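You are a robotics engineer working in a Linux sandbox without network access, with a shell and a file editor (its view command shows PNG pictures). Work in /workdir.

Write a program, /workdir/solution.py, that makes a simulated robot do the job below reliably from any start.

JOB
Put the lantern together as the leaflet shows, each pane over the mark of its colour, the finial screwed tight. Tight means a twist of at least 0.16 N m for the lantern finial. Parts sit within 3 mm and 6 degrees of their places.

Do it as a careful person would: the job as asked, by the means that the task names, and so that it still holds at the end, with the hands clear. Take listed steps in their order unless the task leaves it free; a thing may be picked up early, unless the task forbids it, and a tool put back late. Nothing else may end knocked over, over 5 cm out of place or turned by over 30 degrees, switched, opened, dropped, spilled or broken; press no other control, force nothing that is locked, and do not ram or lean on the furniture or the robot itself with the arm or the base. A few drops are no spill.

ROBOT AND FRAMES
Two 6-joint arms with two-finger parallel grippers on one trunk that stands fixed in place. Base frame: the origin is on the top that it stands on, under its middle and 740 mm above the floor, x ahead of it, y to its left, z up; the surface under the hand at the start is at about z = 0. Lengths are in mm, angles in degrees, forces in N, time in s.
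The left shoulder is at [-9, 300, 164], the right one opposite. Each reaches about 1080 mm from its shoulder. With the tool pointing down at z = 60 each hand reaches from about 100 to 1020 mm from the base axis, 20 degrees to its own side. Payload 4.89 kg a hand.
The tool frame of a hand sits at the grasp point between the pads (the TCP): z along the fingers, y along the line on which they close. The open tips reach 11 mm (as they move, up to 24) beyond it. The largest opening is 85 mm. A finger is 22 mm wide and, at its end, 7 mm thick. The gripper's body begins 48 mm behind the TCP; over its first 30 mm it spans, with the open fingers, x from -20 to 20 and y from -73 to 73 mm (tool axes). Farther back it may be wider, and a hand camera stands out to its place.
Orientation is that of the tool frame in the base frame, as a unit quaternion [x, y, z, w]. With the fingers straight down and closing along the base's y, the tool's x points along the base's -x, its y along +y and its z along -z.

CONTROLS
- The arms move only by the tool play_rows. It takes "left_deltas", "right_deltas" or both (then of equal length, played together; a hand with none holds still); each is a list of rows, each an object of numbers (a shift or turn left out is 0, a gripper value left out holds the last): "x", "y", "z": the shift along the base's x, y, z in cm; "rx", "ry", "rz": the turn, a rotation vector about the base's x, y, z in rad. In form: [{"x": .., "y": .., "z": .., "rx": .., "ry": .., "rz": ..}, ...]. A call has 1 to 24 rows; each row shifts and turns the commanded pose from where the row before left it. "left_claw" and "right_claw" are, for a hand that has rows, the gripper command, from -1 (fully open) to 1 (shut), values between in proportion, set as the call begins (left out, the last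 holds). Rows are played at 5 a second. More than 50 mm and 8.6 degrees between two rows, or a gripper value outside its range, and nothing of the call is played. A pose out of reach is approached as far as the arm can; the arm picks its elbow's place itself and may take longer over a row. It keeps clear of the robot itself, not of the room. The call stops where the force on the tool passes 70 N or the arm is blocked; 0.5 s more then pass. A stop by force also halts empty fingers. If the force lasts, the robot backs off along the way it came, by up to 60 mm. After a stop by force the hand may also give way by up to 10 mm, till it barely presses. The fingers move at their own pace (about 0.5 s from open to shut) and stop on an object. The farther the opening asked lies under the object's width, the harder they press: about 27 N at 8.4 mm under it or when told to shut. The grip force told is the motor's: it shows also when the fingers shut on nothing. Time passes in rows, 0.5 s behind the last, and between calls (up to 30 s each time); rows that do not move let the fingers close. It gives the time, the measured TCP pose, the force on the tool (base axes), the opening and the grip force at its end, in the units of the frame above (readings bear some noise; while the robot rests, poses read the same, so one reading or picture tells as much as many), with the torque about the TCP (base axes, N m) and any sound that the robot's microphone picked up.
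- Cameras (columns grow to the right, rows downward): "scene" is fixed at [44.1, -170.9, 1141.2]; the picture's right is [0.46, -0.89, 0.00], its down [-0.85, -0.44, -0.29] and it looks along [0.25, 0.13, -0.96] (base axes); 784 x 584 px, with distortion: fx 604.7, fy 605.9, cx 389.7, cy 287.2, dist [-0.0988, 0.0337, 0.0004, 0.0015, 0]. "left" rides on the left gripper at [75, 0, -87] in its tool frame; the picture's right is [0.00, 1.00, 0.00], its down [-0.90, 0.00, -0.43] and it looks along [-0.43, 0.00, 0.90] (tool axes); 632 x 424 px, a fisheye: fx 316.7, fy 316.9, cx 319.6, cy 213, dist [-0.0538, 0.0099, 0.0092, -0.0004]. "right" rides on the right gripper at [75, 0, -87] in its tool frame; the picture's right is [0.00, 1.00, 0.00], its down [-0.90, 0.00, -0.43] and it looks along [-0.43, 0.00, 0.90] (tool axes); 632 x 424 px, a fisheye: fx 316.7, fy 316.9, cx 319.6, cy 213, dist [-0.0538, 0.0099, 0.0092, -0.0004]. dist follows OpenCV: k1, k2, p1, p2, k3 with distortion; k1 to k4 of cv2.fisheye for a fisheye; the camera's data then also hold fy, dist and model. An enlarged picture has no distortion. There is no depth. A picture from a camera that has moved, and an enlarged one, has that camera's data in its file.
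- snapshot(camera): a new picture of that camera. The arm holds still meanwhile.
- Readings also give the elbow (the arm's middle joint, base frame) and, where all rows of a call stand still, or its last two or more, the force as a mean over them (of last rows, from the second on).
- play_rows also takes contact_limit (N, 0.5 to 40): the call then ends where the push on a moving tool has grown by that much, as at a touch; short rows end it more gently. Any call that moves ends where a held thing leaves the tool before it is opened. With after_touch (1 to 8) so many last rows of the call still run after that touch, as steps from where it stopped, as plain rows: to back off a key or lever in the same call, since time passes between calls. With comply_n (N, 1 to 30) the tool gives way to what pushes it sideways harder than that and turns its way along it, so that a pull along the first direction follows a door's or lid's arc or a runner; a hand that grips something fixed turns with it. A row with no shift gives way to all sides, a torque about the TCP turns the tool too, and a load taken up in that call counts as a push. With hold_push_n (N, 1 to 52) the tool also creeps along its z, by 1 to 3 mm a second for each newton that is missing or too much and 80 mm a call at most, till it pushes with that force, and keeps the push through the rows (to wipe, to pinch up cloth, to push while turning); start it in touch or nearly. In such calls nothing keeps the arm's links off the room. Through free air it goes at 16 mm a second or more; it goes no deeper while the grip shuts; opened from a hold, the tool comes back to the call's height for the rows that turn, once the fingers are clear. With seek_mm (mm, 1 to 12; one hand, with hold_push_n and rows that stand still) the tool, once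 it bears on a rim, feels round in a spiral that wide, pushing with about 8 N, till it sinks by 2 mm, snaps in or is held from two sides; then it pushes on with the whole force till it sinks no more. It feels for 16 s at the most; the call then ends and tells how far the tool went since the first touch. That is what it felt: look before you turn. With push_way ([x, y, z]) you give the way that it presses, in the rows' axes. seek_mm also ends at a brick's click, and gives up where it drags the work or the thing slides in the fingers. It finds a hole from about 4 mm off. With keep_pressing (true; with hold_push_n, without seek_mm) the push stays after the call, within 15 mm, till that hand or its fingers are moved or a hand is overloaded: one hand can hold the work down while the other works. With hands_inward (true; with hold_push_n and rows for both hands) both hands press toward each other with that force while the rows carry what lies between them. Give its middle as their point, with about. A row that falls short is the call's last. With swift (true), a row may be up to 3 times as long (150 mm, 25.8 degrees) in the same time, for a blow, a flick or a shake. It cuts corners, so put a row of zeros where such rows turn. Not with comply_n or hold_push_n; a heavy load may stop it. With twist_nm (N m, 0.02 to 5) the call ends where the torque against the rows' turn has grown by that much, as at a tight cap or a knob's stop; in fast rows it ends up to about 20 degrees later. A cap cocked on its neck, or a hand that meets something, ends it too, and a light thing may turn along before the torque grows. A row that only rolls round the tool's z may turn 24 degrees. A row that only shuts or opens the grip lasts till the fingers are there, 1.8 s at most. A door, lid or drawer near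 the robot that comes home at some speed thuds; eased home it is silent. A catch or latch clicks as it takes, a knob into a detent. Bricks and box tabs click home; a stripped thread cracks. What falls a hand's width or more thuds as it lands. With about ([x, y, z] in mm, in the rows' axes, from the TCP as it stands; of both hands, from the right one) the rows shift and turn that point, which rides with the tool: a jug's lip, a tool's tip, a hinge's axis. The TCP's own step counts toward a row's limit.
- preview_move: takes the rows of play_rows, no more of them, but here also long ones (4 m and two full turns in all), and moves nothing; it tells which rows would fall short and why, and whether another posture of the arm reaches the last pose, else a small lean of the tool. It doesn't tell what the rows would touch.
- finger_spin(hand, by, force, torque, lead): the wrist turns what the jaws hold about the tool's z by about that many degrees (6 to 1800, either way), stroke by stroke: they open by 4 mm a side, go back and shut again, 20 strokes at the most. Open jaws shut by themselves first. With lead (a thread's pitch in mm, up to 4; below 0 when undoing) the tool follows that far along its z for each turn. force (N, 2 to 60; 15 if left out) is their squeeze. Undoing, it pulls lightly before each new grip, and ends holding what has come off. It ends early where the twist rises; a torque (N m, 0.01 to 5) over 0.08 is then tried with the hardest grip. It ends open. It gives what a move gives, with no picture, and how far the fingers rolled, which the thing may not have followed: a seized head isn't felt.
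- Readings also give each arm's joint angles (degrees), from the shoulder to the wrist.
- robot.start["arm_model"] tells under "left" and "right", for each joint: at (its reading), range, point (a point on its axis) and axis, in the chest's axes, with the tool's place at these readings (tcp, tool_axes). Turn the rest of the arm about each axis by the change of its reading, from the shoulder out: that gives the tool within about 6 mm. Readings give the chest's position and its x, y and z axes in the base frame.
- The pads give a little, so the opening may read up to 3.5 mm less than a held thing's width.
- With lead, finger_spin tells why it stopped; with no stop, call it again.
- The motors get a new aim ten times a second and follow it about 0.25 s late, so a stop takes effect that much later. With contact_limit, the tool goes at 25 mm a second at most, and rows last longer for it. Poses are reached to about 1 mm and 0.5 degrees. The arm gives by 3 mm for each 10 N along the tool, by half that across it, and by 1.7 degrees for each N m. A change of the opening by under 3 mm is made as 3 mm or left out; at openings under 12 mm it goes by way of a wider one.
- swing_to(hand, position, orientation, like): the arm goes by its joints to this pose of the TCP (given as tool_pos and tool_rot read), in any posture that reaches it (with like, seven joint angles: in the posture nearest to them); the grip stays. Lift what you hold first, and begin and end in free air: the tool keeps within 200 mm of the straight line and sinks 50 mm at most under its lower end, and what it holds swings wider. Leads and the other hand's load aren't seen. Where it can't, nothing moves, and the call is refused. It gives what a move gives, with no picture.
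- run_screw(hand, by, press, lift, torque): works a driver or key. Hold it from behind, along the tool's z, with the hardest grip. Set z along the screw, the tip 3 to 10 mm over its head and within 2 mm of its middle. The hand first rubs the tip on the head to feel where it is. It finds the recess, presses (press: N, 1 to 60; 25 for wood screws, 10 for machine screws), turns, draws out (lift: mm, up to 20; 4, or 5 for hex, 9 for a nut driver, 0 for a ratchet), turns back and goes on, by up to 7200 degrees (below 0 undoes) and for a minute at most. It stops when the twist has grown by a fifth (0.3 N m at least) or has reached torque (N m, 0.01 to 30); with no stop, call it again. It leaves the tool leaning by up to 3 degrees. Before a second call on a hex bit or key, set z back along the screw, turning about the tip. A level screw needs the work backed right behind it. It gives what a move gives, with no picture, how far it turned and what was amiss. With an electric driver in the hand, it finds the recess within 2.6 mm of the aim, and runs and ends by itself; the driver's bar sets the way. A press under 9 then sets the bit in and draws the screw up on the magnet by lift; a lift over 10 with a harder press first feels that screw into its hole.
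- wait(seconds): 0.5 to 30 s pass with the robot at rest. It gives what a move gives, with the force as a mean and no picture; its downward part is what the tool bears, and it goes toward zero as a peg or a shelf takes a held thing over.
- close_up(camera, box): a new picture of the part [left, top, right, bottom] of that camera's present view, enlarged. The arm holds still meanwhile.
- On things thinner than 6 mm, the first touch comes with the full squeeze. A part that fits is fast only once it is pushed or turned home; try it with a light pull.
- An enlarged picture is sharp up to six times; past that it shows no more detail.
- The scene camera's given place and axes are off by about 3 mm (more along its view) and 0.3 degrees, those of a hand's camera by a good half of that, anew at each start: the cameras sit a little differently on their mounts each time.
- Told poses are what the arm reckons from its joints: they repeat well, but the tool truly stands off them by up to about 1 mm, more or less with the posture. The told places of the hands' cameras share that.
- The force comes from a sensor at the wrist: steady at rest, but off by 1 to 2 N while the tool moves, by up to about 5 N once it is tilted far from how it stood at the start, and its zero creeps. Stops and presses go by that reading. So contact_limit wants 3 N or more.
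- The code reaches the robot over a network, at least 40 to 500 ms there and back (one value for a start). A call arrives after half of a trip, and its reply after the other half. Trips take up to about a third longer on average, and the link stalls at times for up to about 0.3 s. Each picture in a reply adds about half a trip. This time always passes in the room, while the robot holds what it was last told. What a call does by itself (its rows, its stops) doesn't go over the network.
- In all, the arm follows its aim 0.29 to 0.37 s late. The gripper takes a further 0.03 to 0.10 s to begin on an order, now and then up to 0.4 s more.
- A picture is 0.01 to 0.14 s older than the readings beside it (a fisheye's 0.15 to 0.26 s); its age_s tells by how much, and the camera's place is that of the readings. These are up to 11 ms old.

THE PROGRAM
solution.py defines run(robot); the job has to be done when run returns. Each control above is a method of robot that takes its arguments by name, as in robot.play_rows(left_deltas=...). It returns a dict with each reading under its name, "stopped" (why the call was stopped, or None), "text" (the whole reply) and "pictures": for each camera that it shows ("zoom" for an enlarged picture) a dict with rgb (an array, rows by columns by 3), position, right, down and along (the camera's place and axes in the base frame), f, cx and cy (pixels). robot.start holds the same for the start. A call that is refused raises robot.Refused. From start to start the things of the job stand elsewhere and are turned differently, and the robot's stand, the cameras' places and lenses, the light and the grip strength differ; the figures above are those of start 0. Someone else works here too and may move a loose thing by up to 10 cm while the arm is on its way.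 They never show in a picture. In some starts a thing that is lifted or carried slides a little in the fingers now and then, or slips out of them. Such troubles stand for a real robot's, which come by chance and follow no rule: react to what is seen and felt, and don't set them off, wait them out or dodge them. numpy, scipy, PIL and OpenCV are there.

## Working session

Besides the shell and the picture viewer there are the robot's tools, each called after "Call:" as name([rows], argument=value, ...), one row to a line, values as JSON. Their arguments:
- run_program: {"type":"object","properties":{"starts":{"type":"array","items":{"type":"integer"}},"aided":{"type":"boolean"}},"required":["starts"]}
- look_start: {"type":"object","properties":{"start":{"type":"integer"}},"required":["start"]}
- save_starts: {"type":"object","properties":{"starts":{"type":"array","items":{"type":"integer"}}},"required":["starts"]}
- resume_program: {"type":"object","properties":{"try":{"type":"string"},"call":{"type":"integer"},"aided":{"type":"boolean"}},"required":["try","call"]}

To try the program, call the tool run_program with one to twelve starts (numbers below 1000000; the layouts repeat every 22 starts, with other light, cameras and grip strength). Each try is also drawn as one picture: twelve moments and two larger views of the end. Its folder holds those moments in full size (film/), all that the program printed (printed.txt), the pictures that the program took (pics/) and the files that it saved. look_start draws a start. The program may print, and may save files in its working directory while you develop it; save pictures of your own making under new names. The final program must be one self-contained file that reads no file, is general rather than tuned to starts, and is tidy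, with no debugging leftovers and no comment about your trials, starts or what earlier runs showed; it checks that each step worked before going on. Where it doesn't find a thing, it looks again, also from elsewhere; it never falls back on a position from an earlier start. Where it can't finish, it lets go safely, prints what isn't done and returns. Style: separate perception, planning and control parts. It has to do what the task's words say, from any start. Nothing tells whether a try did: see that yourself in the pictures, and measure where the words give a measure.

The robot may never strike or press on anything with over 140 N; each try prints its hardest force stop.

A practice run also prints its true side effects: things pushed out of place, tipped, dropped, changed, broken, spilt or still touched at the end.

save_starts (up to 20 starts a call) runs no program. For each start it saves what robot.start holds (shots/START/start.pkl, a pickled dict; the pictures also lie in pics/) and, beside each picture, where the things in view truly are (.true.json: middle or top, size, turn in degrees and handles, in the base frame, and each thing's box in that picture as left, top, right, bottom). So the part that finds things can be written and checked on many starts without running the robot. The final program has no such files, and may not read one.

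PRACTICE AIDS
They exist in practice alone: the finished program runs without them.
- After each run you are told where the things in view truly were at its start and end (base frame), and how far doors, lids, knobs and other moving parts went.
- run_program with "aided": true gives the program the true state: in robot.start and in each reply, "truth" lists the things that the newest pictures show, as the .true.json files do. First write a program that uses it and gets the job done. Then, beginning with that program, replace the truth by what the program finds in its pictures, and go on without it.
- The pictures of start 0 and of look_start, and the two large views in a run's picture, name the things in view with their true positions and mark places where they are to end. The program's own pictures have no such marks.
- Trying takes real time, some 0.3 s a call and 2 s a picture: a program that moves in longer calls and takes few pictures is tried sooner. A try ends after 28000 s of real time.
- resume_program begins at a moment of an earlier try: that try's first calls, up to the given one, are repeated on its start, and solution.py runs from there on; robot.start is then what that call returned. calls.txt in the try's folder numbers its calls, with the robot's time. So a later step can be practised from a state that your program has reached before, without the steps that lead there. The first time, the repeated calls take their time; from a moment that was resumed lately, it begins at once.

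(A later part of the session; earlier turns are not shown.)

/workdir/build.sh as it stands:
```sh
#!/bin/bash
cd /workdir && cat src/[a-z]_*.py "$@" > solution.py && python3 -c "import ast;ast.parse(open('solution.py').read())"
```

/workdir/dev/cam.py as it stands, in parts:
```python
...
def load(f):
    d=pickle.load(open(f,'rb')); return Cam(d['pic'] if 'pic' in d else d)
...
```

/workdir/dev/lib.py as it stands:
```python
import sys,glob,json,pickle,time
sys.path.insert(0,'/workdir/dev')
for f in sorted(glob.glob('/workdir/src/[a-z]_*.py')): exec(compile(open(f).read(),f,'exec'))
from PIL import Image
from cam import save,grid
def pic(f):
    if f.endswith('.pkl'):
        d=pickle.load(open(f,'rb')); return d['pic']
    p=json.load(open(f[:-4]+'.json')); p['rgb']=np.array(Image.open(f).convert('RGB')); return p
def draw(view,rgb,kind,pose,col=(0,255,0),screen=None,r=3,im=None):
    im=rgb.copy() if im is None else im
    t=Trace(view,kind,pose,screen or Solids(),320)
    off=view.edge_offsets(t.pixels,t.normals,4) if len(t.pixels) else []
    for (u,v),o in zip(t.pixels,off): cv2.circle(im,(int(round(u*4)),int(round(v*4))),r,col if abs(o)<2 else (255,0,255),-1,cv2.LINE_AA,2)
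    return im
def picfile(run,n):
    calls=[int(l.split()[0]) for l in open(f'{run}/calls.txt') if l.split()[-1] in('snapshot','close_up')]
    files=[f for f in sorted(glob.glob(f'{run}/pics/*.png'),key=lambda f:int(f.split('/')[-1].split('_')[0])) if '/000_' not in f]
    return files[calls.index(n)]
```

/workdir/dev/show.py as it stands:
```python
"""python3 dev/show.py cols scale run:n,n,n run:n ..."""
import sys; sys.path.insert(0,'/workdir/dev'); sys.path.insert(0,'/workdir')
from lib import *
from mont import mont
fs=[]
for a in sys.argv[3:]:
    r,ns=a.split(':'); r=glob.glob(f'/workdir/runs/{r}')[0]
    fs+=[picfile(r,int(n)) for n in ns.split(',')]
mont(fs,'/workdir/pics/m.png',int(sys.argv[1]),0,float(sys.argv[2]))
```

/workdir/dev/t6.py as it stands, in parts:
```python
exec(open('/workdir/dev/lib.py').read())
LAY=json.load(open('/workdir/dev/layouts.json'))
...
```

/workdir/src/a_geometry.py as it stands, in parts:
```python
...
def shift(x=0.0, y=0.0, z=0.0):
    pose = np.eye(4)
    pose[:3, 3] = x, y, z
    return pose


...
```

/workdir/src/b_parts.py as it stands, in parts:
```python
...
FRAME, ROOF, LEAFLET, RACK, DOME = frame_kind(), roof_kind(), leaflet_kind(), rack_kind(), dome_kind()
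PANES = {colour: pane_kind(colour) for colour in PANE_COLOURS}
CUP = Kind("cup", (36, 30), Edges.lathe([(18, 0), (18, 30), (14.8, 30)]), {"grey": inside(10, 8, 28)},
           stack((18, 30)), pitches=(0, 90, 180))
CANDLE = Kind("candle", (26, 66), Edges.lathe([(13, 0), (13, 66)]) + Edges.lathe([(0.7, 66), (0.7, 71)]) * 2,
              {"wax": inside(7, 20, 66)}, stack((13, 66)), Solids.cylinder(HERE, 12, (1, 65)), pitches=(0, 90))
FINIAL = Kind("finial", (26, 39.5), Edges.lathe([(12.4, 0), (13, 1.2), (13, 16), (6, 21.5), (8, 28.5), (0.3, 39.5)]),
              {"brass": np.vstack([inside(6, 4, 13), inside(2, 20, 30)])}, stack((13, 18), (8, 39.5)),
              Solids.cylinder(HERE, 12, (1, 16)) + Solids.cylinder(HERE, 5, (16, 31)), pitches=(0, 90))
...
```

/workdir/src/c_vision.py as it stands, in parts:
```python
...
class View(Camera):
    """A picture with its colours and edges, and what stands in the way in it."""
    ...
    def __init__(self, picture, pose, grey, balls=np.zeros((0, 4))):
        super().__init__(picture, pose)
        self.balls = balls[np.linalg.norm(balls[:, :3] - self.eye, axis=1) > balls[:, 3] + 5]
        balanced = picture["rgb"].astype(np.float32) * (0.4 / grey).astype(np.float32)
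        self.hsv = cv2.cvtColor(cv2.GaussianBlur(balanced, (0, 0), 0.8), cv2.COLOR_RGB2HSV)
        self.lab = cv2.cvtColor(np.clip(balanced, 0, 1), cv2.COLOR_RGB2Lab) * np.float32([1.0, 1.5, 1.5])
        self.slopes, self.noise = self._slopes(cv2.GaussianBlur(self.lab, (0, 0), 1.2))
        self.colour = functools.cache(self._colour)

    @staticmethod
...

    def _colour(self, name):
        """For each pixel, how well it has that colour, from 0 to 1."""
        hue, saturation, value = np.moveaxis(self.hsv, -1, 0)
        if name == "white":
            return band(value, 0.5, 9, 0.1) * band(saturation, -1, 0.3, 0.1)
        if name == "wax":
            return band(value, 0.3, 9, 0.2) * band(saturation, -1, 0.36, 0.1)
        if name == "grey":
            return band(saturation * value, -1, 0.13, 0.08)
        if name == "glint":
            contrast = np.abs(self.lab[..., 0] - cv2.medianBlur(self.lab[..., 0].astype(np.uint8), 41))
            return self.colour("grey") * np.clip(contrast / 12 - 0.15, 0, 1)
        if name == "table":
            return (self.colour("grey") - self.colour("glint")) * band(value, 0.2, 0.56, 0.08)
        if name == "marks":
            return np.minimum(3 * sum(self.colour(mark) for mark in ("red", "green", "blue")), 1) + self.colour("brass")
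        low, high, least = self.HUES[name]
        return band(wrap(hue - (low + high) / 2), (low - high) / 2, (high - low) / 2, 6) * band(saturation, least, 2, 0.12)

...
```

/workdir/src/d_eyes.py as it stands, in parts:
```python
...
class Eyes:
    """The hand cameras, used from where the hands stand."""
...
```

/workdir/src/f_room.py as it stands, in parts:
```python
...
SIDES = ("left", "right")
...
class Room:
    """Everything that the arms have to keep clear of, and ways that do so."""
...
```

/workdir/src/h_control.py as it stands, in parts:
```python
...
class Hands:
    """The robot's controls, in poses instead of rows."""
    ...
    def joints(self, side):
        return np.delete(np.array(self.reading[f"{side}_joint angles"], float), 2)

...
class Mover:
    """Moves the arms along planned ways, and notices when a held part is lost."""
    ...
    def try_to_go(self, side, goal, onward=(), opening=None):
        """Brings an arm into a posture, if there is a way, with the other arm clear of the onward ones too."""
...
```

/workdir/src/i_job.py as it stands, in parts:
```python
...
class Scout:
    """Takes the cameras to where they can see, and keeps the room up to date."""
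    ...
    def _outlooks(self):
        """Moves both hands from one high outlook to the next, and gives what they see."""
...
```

View /workdir/pics/m.png

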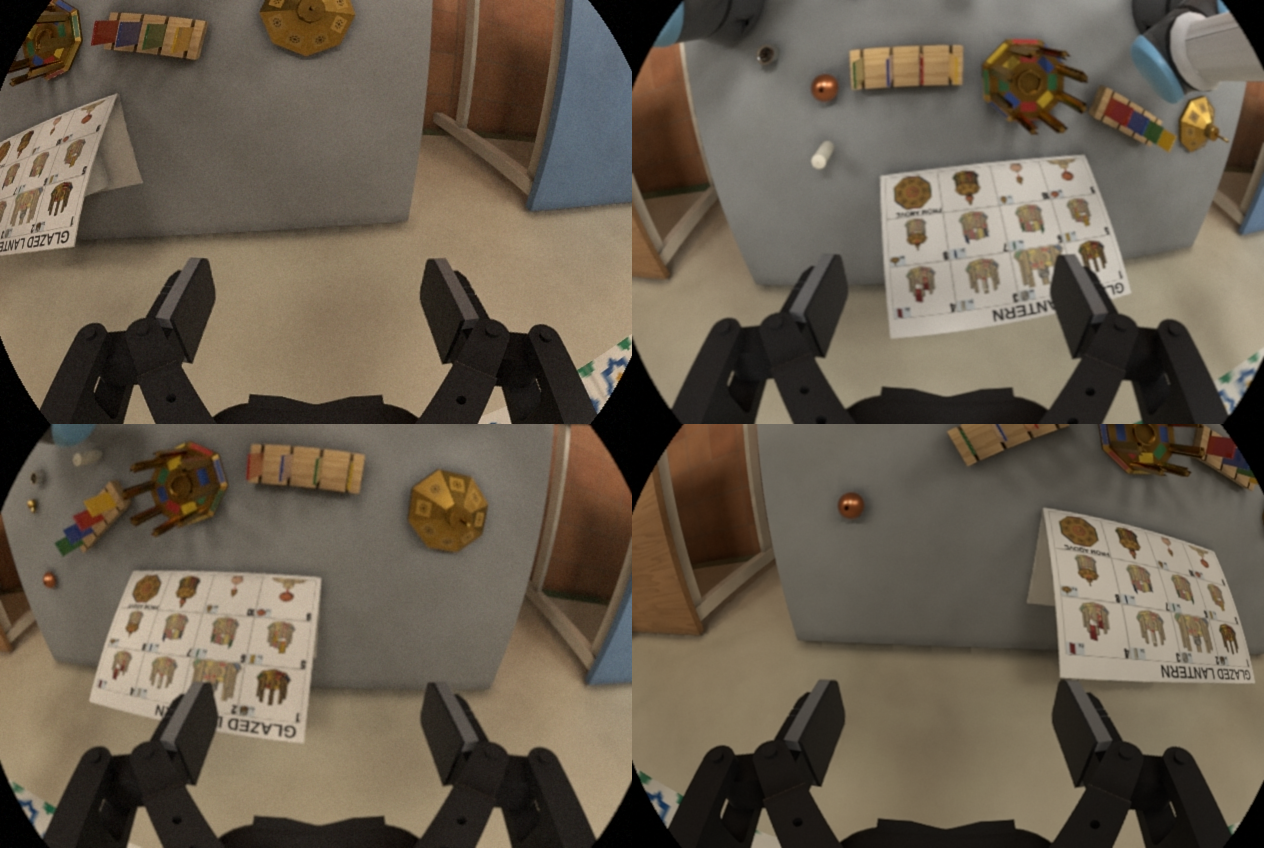

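View /workdir/runs/026_start13/film.png

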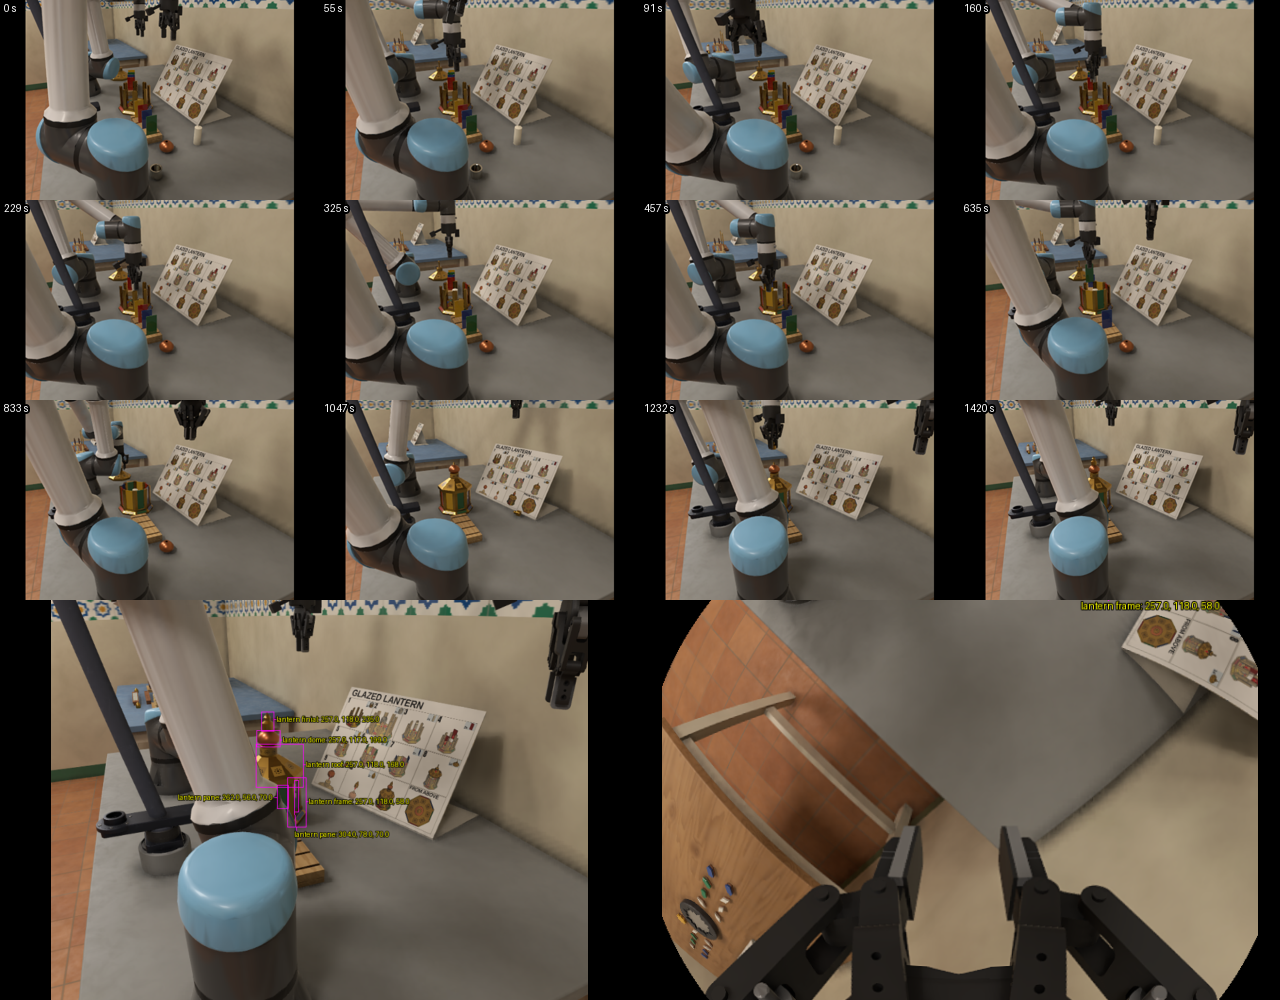

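```bash
cd /workdir; python3 - <<'E'
p='dev/lib.py'; s=open(p).read()
s=s[:s.index('def picfile')]+'''KINDS={k.name:k for k in [FRAME,ROOF,LEAFLET,RACK,DOME,CUP,CANDLE,FINIAL,*PANES.values()]}
def dumps(run):
    run=glob.glob(f'/workdir/runs/{run}')[0] if not run.startswith(('/','runs')) else run
    files=[f for f in sorted(glob.glob(f'{run}/pics/*.png'),key=lambda f:int(f.split('/')[-1].split('_')[0])) if '/000_' not in f]
    out={}
    with open(f'{run}/dump.pkl','rb') as f:
        for file in files:
            try: d=pickle.load(f)
            except Exception: break
            d['file']=file; out[d['n']]=d
    return out
def picfile(run,n): return dumps(run)[n]['file']
def mkview(d):
    p=pic(d['file']); v=View(p,d['pose'],d['grey'],d['balls']); v.rgb=p['rgb']; v.side=d['side']; return v
'''
open(p,'w').write(s)
def sub(p,a,b):
    s=open(p).read(); assert s.count(a)==1,(p,a,s.count(a)); open(p,'w').write(s.replace(a,b))
sub('src/c_vision.py','''        self.colour = functools.cache(self._colour)
''','''        self.colours = {}
''')
sub('src/c_vision.py','''    def _colour(self, name):
        """For each pixel, how well it has that colour, from 0 to 1."""
        hue''','''    def colour(self, name):
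        """For each pixel, how well it has that colour, from 0 to 1."""
        if name not in self.colours:
            self.colours[name] = self._colour(name)
        return self.colours[name]

    def _colour(self, name):
        hue''')
E
python3 dev/show.py 3 0.66 026_start7:24,25,26 026_start11:7 026_start4:11,75
cat > dev/exp8.py <<'E'


def _plain_run(robot):
    hands, room = Hands(robot), Room(robot.start)
    mover = Mover(hands, room)
    scout = Scout(Eyes(robot, hands, room), mover, room)
    for side in SIDES:
        pose = hands.pose(side)
        mover.try_to_go(side, room.arms[side].joints(shift(z=max(0, 370 - pose[2, 3])) @ pose))
    for views in scout._outlooks():
        pass
E
./build.sh dev/log.py dev/exp8.py; cat dev/t6.py | head -30
```

```text
exec(open('/workdir/dev/lib.py').read())
LAY=json.load(open('/workdir/dev/layouts.json'))
KN={'frame':FRAME,'roof':ROOF,'holder':RACK,'leaflet':LEAFLET,'cup':CUP,'candle':CANDLE,'dome':DOME,'finial':FINIAL,'pane':PANES['red']}
def layout(s):
    L=[list(t) for t in LAY[str(s%22)]]
    if s%22==1 and not any(t[0]=='dome' for t in L): L.append(['dome',[38,-544,17],0])
    out=[]
    for n,c,y in L:
        if n=='holder' or any(t.kind is KN[n] and np.hypot(*(t.middle()[:2]-c[:2]))<20 for t in out): continue
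        P=shift(c[0],c[1],12 if n=='pane' else 0)@turn('z',y)
        if n=='finial': P=P@FINIAL.resting(90)
        out.append(Thing(KN[n],P))
    panes=[t for t in out if t.kind is KN['pane']]; fr=[t for t in out if t.kind is FRAME][0]
    for sg in (-1,1):
        g=sorted([p for p in panes if (p.pose[1,3]-fr.pose[1,3])*sg>0],key=lambda p:p.pose[1,3])
        assert len(g)==4,(s,len(g))
        out.append(Thing(RACK,shift(*np.mean([p.pose[:2,3] for p in g],0),0)@turn('z',heading(g[0].pose))))
        for p,c in zip(g[::int(sg)],('red','blue','green','yellow') if sg>0 else ('yellow','red','blue','green')): p.kind=PANES[c]
    return out

if __name__=='__main__':
  for s in range(1,11):
    st=pickle.load(open(f'/workdir/shots/{s}/start.pkl','rb')); R=Room(st); T=layout(s)
    for side in SIDES:
        f=sorted(glob.glob(f'/workdir/runs/020_start{s}/pics/*_{side}.png'))[1]; p=pic(f)
        balls=[]
        for sd in SIDES:
            q=R.posture(sd,st[sd+'_joint angles'][0],400,450); q[3]-=25; q[5]=q[0]; c,r=R.arms[sd].balls(q,hand_balls(85)); balls.append(np.c_[c,r])
        g=table_grey(p); v=View(p,None,g,np.vstack(balls)); line=f'{s} {side[0]} {g.astype(int)} '
        order=[LEAFLET,FRAME,ROOF,RACK,DOME,CANDLE,FINIAL,CUP]
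```

View /workdir/pics/m.png

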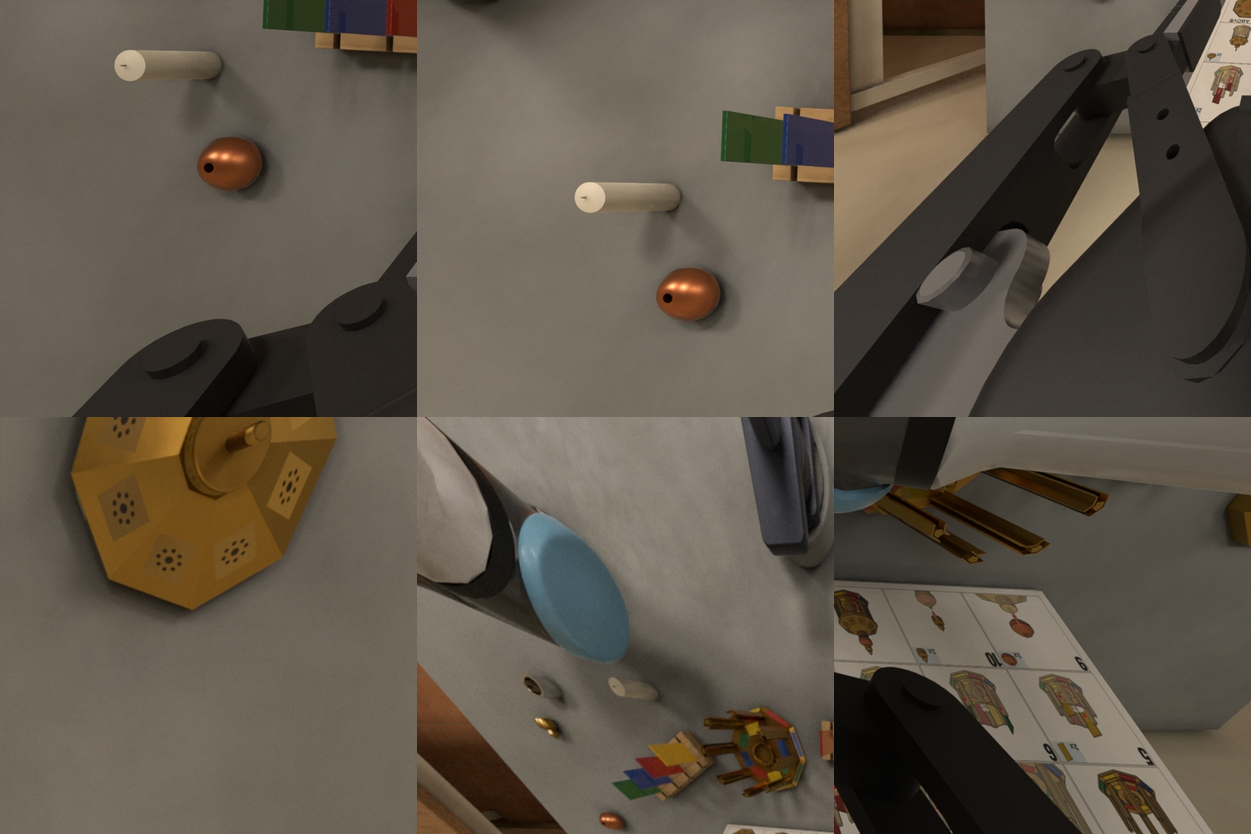

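```bash
cd /workdir; (for i in $(seq 1 200); do free -m | awk '/Mem/{print $3}'; ps -eo rss,pcpu,args --sort=-rss | head -4 | cut -c1-100; sleep 5; done > /tmp/mem.txt 2>&1 &) ; echo ok
```

```text
ok
```

Call:
run_program(starts=[22,23,24,25,26,27], aided=true)

```text
start 22: the program ran to its end; ended at 85 s after 35 calls; force stops 0; side effects: none; picture: runs/027_start22/film.png
truly, at the start (base frame, mm): lantern frame middle [326.0, -89.0, 58.0], turned 148.0 degrees; lantern pane middle [238.0, -290.0, 58.0], turned 12.0 degrees; lantern pane middle [359.0, 127.0, 58.0], turned 11.0 degrees; lantern roof middle [186.0, 239.0, 61.0], turned -156.0 degrees; lantern pane middle [369.0, 80.0, 58.0], turned 11.0 degrees; lantern pane middle [228.0, -243.0, 58.0], turned 12.0 degrees; lantern candle middle [245.0, -566.0, 36.0], turned 7.0 degrees; lantern pane middle [350.0, 174.0, 58.0], turned 11.0 degrees; lantern pane middle [248.0, -337.0, 58.0], turned 12.0 degrees; lantern pane middle [341.0, 221.0, 58.0], turned 11.0 degrees; candle cup middle [373.0, -283.0, 15.0], turned -28.0 degrees; lantern dome middle [472.0, -248.0, 17.0], turned -145.0 degrees; lantern pane middle [258.0, -384.0, 58.0], turned 12.0 degrees; lantern finial middle [391.0, -431.0, 13.0], turned -137.0 degrees; leaflet middle [626.0, -106.0, 133.0], turned -89.0 degrees; pane holder middle [355.0, 150.0, 14.0], turned -79.0 degrees
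truly, at the end (base frame, mm): lantern frame middle [326.0, -89.0, 58.0], turned 148.0 degrees; lantern pane middle [238.0, -290.0, 58.0], turned 12.0 degrees; lantern pane middle [359.0, 127.0, 58.0], turned 11.0 degrees; lantern roof middle [186.0, 239.0, 61.0], turned -156.0 degrees; lantern pane middle [369.0, 80.0, 58.0], turned 11.0 degrees; lantern pane middle [228.0, -243.0, 58.0], turned 12.0 degrees; lantern candle middle [245.0, -566.0, 36.0], turned 7.0 degrees; lantern pane middle [350.0, 174.0, 58.0], turned 11.0 degrees; lantern pane middle [248.0, -337.0, 58.0], turned 12.0 degrees; lantern pane middle [341.0, 221.0, 58.0], turned 11.0 degrees; candle cup middle [373.0, -283.0, 15.0], turned -28.0 degrees; lantern dome middle [472.0, -248.0, 17.0], turned -145.0 degrees; lantern pane middle [258.0, -384.0, 58.0], turned 12.0 degrees; lantern finial middle [391.0, -431.0, 13.0], turned -137.0 degrees; pane holder middle [355.0, 150.0, 14.0], turned -79.0 degrees

start 23: the program ran to its end; ended at 81 s after 36 calls; force stops 0; side effects: none; picture: runs/027_start23/film.png
truly, at the start (base frame, mm): lantern frame middle [188.0, -96.0, 58.0], turned 95.0 degrees; lantern pane middle [202.0, -342.0, 58.0], turned -8.0 degrees; lantern pane middle [189.0, 106.0, 58.0], turned 3.0 degrees; lantern roof middle [272.0, 370.0, 61.0], turned 97.0 degrees; lantern pane middle [191.0, 58.0, 58.0], turned 3.0 degrees; lantern pane middle [208.0, -295.0, 58.0], turned -8.0 degrees; lantern candle middle [309.0, -133.0, 36.0], turned -14.0 degrees; lantern pane middle [186.0, 154.0, 58.0], turned 3.0 degrees; lantern pane middle [196.0, -390.0, 58.0], turned -8.0 degrees; lantern pane middle [184.0, 202.0, 58.0], turned 3.0 degrees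; candle cup middle [328.0, -290.0, 15.0], turned -146.0 degrees; lantern pane middle [189.0, -437.0, 58.0], turned -8.0 degrees; lantern finial middle [326.0, -610.0, 13.0], turned 41.0 degrees; leaflet middle [549.0, -13.0, 133.0], turned -102.0 degrees
truly, at the end (base frame, mm): lantern frame middle [188.0, -96.0, 58.0], turned 95.0 degrees; lantern pane middle [202.0, -342.0, 58.0], turned -8.0 degrees; lantern pane middle [189.0, 106.0, 58.0], turned 3.0 degrees; lantern roof middle [272.0, 370.0, 61.0], turned 97.0 degrees; lantern pane middle [191.0, 58.0, 58.0], turned 3.0 degrees; lantern pane middle [208.0, -295.0, 58.0], turned -8.0 degrees; lantern candle middle [309.0, -133.0, 36.0], turned -14.0 degrees; lantern pane middle [186.0, 154.0, 58.0], turned 3.0 degrees; lantern pane middle [196.0, -390.0, 58.0], turned -8.0 degrees; lantern pane middle [184.0, 202.0, 58.0], turned 3.0 degrees; candle cup middle [328.0, -290.0, 15.0], turned -146.0 degrees; lantern dome middle [38.0, -544.0, 17.0], turned 40.0 degrees; lantern pane middle [189.0, -437.0, 58.0], turned -8.0 degrees; lantern finial middle [326.0, -610.0, 13.0], turned 41.0 degrees; pane holder middle [199.0, -366.0, 14.0], turned -98.0 degrees; pane holder middle [188.0, 130.0, 14.0], turned -87.0 degrees

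start 24: the program ran to its end; ended at 85 s after 35 calls; force stops 0; side effects: none; picture: runs/027_start24/film.png
truly, at the start (base frame, mm): lantern frame middle [286.0, -203.0, 58.0], turned -144.0 degrees; lantern pane middle [270.0, -415.0, 58.0], turned -2.0 degrees; lantern pane middle [351.0, -3.0, 58.0], turned 14.0 degrees; lantern roof middle [186.0, 151.0, 61.0], turned 0.0 degrees; lantern pane middle [363.0, -50.0, 58.0], turned 14.0 degrees; lantern pane middle [272.0, -367.0, 58.0], turned -2.0 degrees; lantern candle middle [196.0, -604.0, 36.0], turned 70.0 degrees; lantern pane middle [339.0, 43.0, 58.0], turned 14.0 degrees; lantern pane middle [268.0, -463.0, 58.0], turned -2.0 degrees; lantern pane middle [327.0, 90.0, 58.0], turned 14.0 degrees; candle cup middle [364.0, -516.0, 15.0], turned 56.0 degrees; lantern dome middle [387.0, -745.0, 17.0], turned -25.0 degrees; lantern pane middle [266.0, -511.0, 58.0], turned -2.0 degrees; lantern finial middle [371.0, -599.0, 13.0], turned -151.0 degrees; leaflet middle [531.0, -102.0, 133.0], turned -86.0 degrees; pane holder middle [345.0, 20.0, 14.0], turned -76.0 degrees
truly, at the end (base frame, mm): lantern frame middle [286.0, -203.0, 58.0], turned -144.0 degrees; lantern pane middle [270.0, -415.0, 58.0], turned -2.0 degrees; lantern pane middle [351.0, -3.0, 58.0], turned 14.0 degrees; lantern roof middle [186.0, 151.0, 61.0], turned 0.0 degrees; lantern pane middle [363.0, -50.0, 58.0], turned 14.0 degrees; lantern pane middle [272.0, -367.0, 58.0], turned -2.0 degrees; lantern candle middle [196.0, -604.0, 36.0], turned 70.0 degrees; lantern pane middle [339.0, 43.0, 58.0], turned 14.0 degrees; lantern pane middle [268.0, -463.0, 58.0], turned -2.0 degrees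; lantern pane middle [327.0, 90.0, 58.0], turned 14.0 degrees; candle cup middle [364.0, -516.0, 15.0], turned 56.0 degrees; lantern dome middle [387.0, -745.0, 17.0], turned -25.0 degrees; lantern pane middle [266.0, -511.0, 58.0], turned -2.0 degrees; lantern finial middle [371.0, -599.0, 13.0], turned -151.0 degrees; pane holder middle [269.0, -439.0, 14.0], turned -92.0 degrees; pane holder middle [345.0, 20.0, 14.0], turned -76.0 degrees

start 25: the program ran to its end; ended at 85 s after 36 calls; force stops 0; side effects: none; picture: runs/027_start25/film.png
truly, at the start (base frame, mm): lantern frame middle [404.0, 7.0, 58.0], turned 4.0 degrees; lantern pane middle [138.0, -178.0, 58.0], turned 23.0 degrees; lantern pane middle [247.0, 109.0, 58.0], turned 8.0 degrees; lantern roof middle [359.0, 456.0, 61.0], turned -108.0 degrees; lantern pane middle [253.0, 62.0, 58.0], turned 8.0 degrees; lantern pane middle [120.0, -133.0, 58.0], turned 23.0 degrees; lantern candle middle [369.0, -303.0, 36.0], turned 153.0 degrees; lantern pane middle [240.0, 157.0, 58.0], turned 8.0 degrees; lantern pane middle [157.0, -222.0, 58.0], turned 23.0 degrees; lantern pane middle [233.0, 204.0, 58.0], turned 8.0 degrees; candle cup middle [362.0, -426.0, 15.0], turned -70.0 degrees; lantern dome middle [323.0, -125.0, 17.0], turned -3.0 degrees; lantern pane middle [175.0, -266.0, 58.0], turned 23.0 degrees; lantern finial middle [496.0, -372.0, 13.0], turned -56.0 degrees; leaflet middle [648.0, -34.0, 133.0], turned -91.0 degrees
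truly, at the end (base frame, mm): lantern frame middle [404.0, 7.0, 58.0], turned 4.0 degrees; lantern pane middle [138.0, -178.0, 58.0], turned 23.0 degrees; lantern pane middle [247.0, 109.0, 58.0], turned 8.0 degrees; lantern roof middle [359.0, 456.0, 61.0], turned -108.0 degrees; lantern pane middle [253.0, 62.0, 58.0], turned 8.0 degrees; lantern pane middle [120.0, -133.0, 58.0], turned 23.0 degrees; lantern candle middle [369.0, -303.0, 36.0], turned 153.0 degrees; lantern pane middle [240.0, 157.0, 58.0], turned 8.0 degrees; lantern pane middle [157.0, -222.0, 58.0], turned 23.0 degrees; lantern pane middle [233.0, 204.0, 58.0], turned 8.0 degrees; candle cup middle [362.0, -426.0, 15.0], turned -70.0 degrees; lantern dome middle [323.0, -125.0, 17.0], turned -3.0 degrees; lantern pane middle [175.0, -266.0, 58.0], turned 23.0 degrees; lantern finial middle [496.0, -372.0, 13.0], turned -56.0 degrees; pane holder middle [148.0, -200.0, 14.0], turned -67.0 degrees; pane holder middle [243.0, 133.0, 14.0], turned -82.0 degrees

start 26: the program ran to its end; ended at 82 s after 33 calls; force stops 0; side effects: none; picture: runs/027_start26/film.png
truly, at the start (base frame, mm): lantern frame middle [304.0, -140.0, 58.0], turned 58.0 degrees; lantern pane middle [324.0, -355.0, 58.0], turned 28.0 degrees; lantern pane middle [288.0, 61.0, 58.0], turned -7.0 degrees; lantern roof middle [355.0, 334.0, 61.0], turned 87.0 degrees; lantern pane middle [282.0, 13.0, 58.0], turned -7.0 degrees; lantern pane middle [301.0, -313.0, 58.0], turned 28.0 degrees; lantern candle middle [196.0, -361.0, 36.0], turned 25.0 degrees; lantern pane middle [294.0, 108.0, 58.0], turned -7.0 degrees; lantern pane middle [347.0, -397.0, 58.0], turned 28.0 degrees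; lantern pane middle [300.0, 156.0, 58.0], turned -7.0 degrees; candle cup middle [187.0, -582.0, 15.0], turned 129.0 degrees; lantern dome middle [471.0, -647.0, 17.0], turned 51.0 degrees; lantern pane middle [369.0, -440.0, 58.0], turned 28.0 degrees; lantern finial middle [258.0, -635.0, 13.0], turned -8.0 degrees; leaflet middle [585.0, -107.0, 133.0], turned -93.0 degrees; pane holder middle [291.0, 84.0, 14.0], turned -97.0 degrees
truly, at the end (base frame, mm): lantern frame middle [304.0, -140.0, 58.0], turned 58.0 degrees; lantern pane middle [324.0, -355.0, 58.0], turned 28.0 degrees; lantern pane middle [288.0, 61.0, 58.0], turned -7.0 degrees; lantern roof middle [355.0, 334.0, 61.0], turned 87.0 degrees; lantern pane middle [282.0, 13.0, 58.0], turned -7.0 degrees; lantern pane middle [301.0, -313.0, 58.0], turned 28.0 degrees; lantern candle middle [196.0, -361.0, 36.0], turned 25.0 degrees; lantern pane middle [294.0, 108.0, 58.0], turned -7.0 degrees; lantern pane middle [347.0, -397.0, 58.0], turned 28.0 degrees; lantern pane middle [300.0, 156.0, 58.0], turned -7.0 degrees; candle cup middle [187.0, -582.0, 15.0], turned 129.0 degrees; lantern dome middle [471.0, -647.0, 17.0], turned 51.0 degrees; lantern pane middle [369.0, -440.0, 58.0], turned 28.0 degrees; lantern finial middle [258.0, -635.0, 13.0], turned -8.0 degrees; pane holder middle [291.0, 84.0, 14.0], turned -97.0 degrees

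start 27: the program ran to its end; ended at 81 s after 35 calls; force stops 0; side effects: none; picture: runs/027_start27/film.png
truly, at the start (base frame, mm): lantern frame middle [287.0, 85.0, 58.0], turned -95.0 degrees; lantern pane middle [340.0, -95.0, 58.0], turned -11.0 degrees; lantern pane middle [205.0, 276.0, 58.0], turned -10.0 degrees; lantern roof middle [363.0, 527.0, 61.0], turned -8.0 degrees; lantern pane middle [196.0, 229.0, 58.0], turned -10.0 degrees; lantern pane middle [349.0, -47.0, 58.0], turned -11.0 degrees; lantern candle middle [198.0, -367.0, 36.0], turned 54.0 degrees; lantern pane middle [213.0, 323.0, 58.0], turned -10.0 degrees; lantern pane middle [331.0, -142.0, 58.0], turned -11.0 degrees; lantern pane middle [222.0, 370.0, 58.0], turned -10.0 degrees; candle cup middle [519.0, -87.0, 15.0], turned -39.0 degrees; lantern dome middle [300.0, -390.0, 17.0], turned -73.0 degrees; lantern pane middle [323.0, -189.0, 58.0], turned -11.0 degrees; lantern finial middle [115.0, -183.0, 13.0], turned 64.0 degrees; leaflet middle [607.0, 186.0, 133.0], turned -82.0 degrees; pane holder middle [336.0, -118.0, 14.0], turned -101.0 degrees
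truly, at the end (base frame, mm): lantern frame middle [287.0, 85.0, 58.0], turned -95.0 degrees; lantern pane middle [340.0, -95.0, 58.0], turned -11.0 degrees; lantern pane middle [205.0, 276.0, 58.0], turned -10.0 degrees; lantern roof middle [363.0, 527.0, 61.0], turned -8.0 degrees; lantern pane middle [196.0, 229.0, 58.0], turned -10.0 degrees; lantern pane middle [349.0, -47.0, 58.0], turned -11.0 degrees; lantern candle middle [198.0, -367.0, 36.0], turned 54.0 degrees; lantern pane middle [213.0, 323.0, 58.0], turned -10.0 degrees; lantern pane middle [331.0, -142.0, 58.0], turned -11.0 degrees; lantern pane middle [222.0, 370.0, 58.0], turned -10.0 degrees; candle cup middle [519.0, -87.0, 15.0], turned -39.0 degrees; lantern dome middle [300.0, -390.0, 17.0], turned -73.0 degrees; lantern pane middle [323.0, -189.0, 58.0], turned -11.0 degrees; lantern finial middle [115.0, -183.0, 13.0], turned 64.0 degrees; pane holder middle [336.0, -118.0, 14.0], turned -101.0 degrees; leaflet middle [607.0, 186.0, 133.0], turned -82.0 degrees
```

```bash
cd /workdir; awk 'NF==1' /tmp/mem.txt | tr '\n' ' '; sed -n '41,50p' /tmp/mem.txt
```

```text
338 338 337 337 337 337 329 329 367 565 673 870 928 983 1018 1018 1018 1026 1026 1026 1039 1039 611 615 378 367
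  RSS %CPU COMMAND
565
  RSS %CPU COMMAND
```

```bash
cd /workdir && ls && wc -l src/*.py && ls runs | tail -30
```

```text
build.sh
dev
mk.sh
mont.py
pics
runs
shots
solution.py
src
start0
truth.py
  236 src/a_geometry.py
  161 src/b_parts.py
  299 src/c_vision.py
   92 src/d_eyes.py
  101 src/e_arm.py
  169 src/f_room.py
  213 src/g_plan.py
  141 src/h_control.py
  275 src/i_job.py
 1687 total
020_start9
021_start11
021_start12
021_start2
021_start8
021_start9
022_start6
023_start6
024_start0
024_start1
024_start2
024_start3
025_start2
025_start3
026_start1
026_start11
026_start12
026_start13
026_start14
026_start4
026_start5
026_start7
026_start8
026_start9
027_start22
027_start23
027_start24
027_start25
027_start26
027_start27
```

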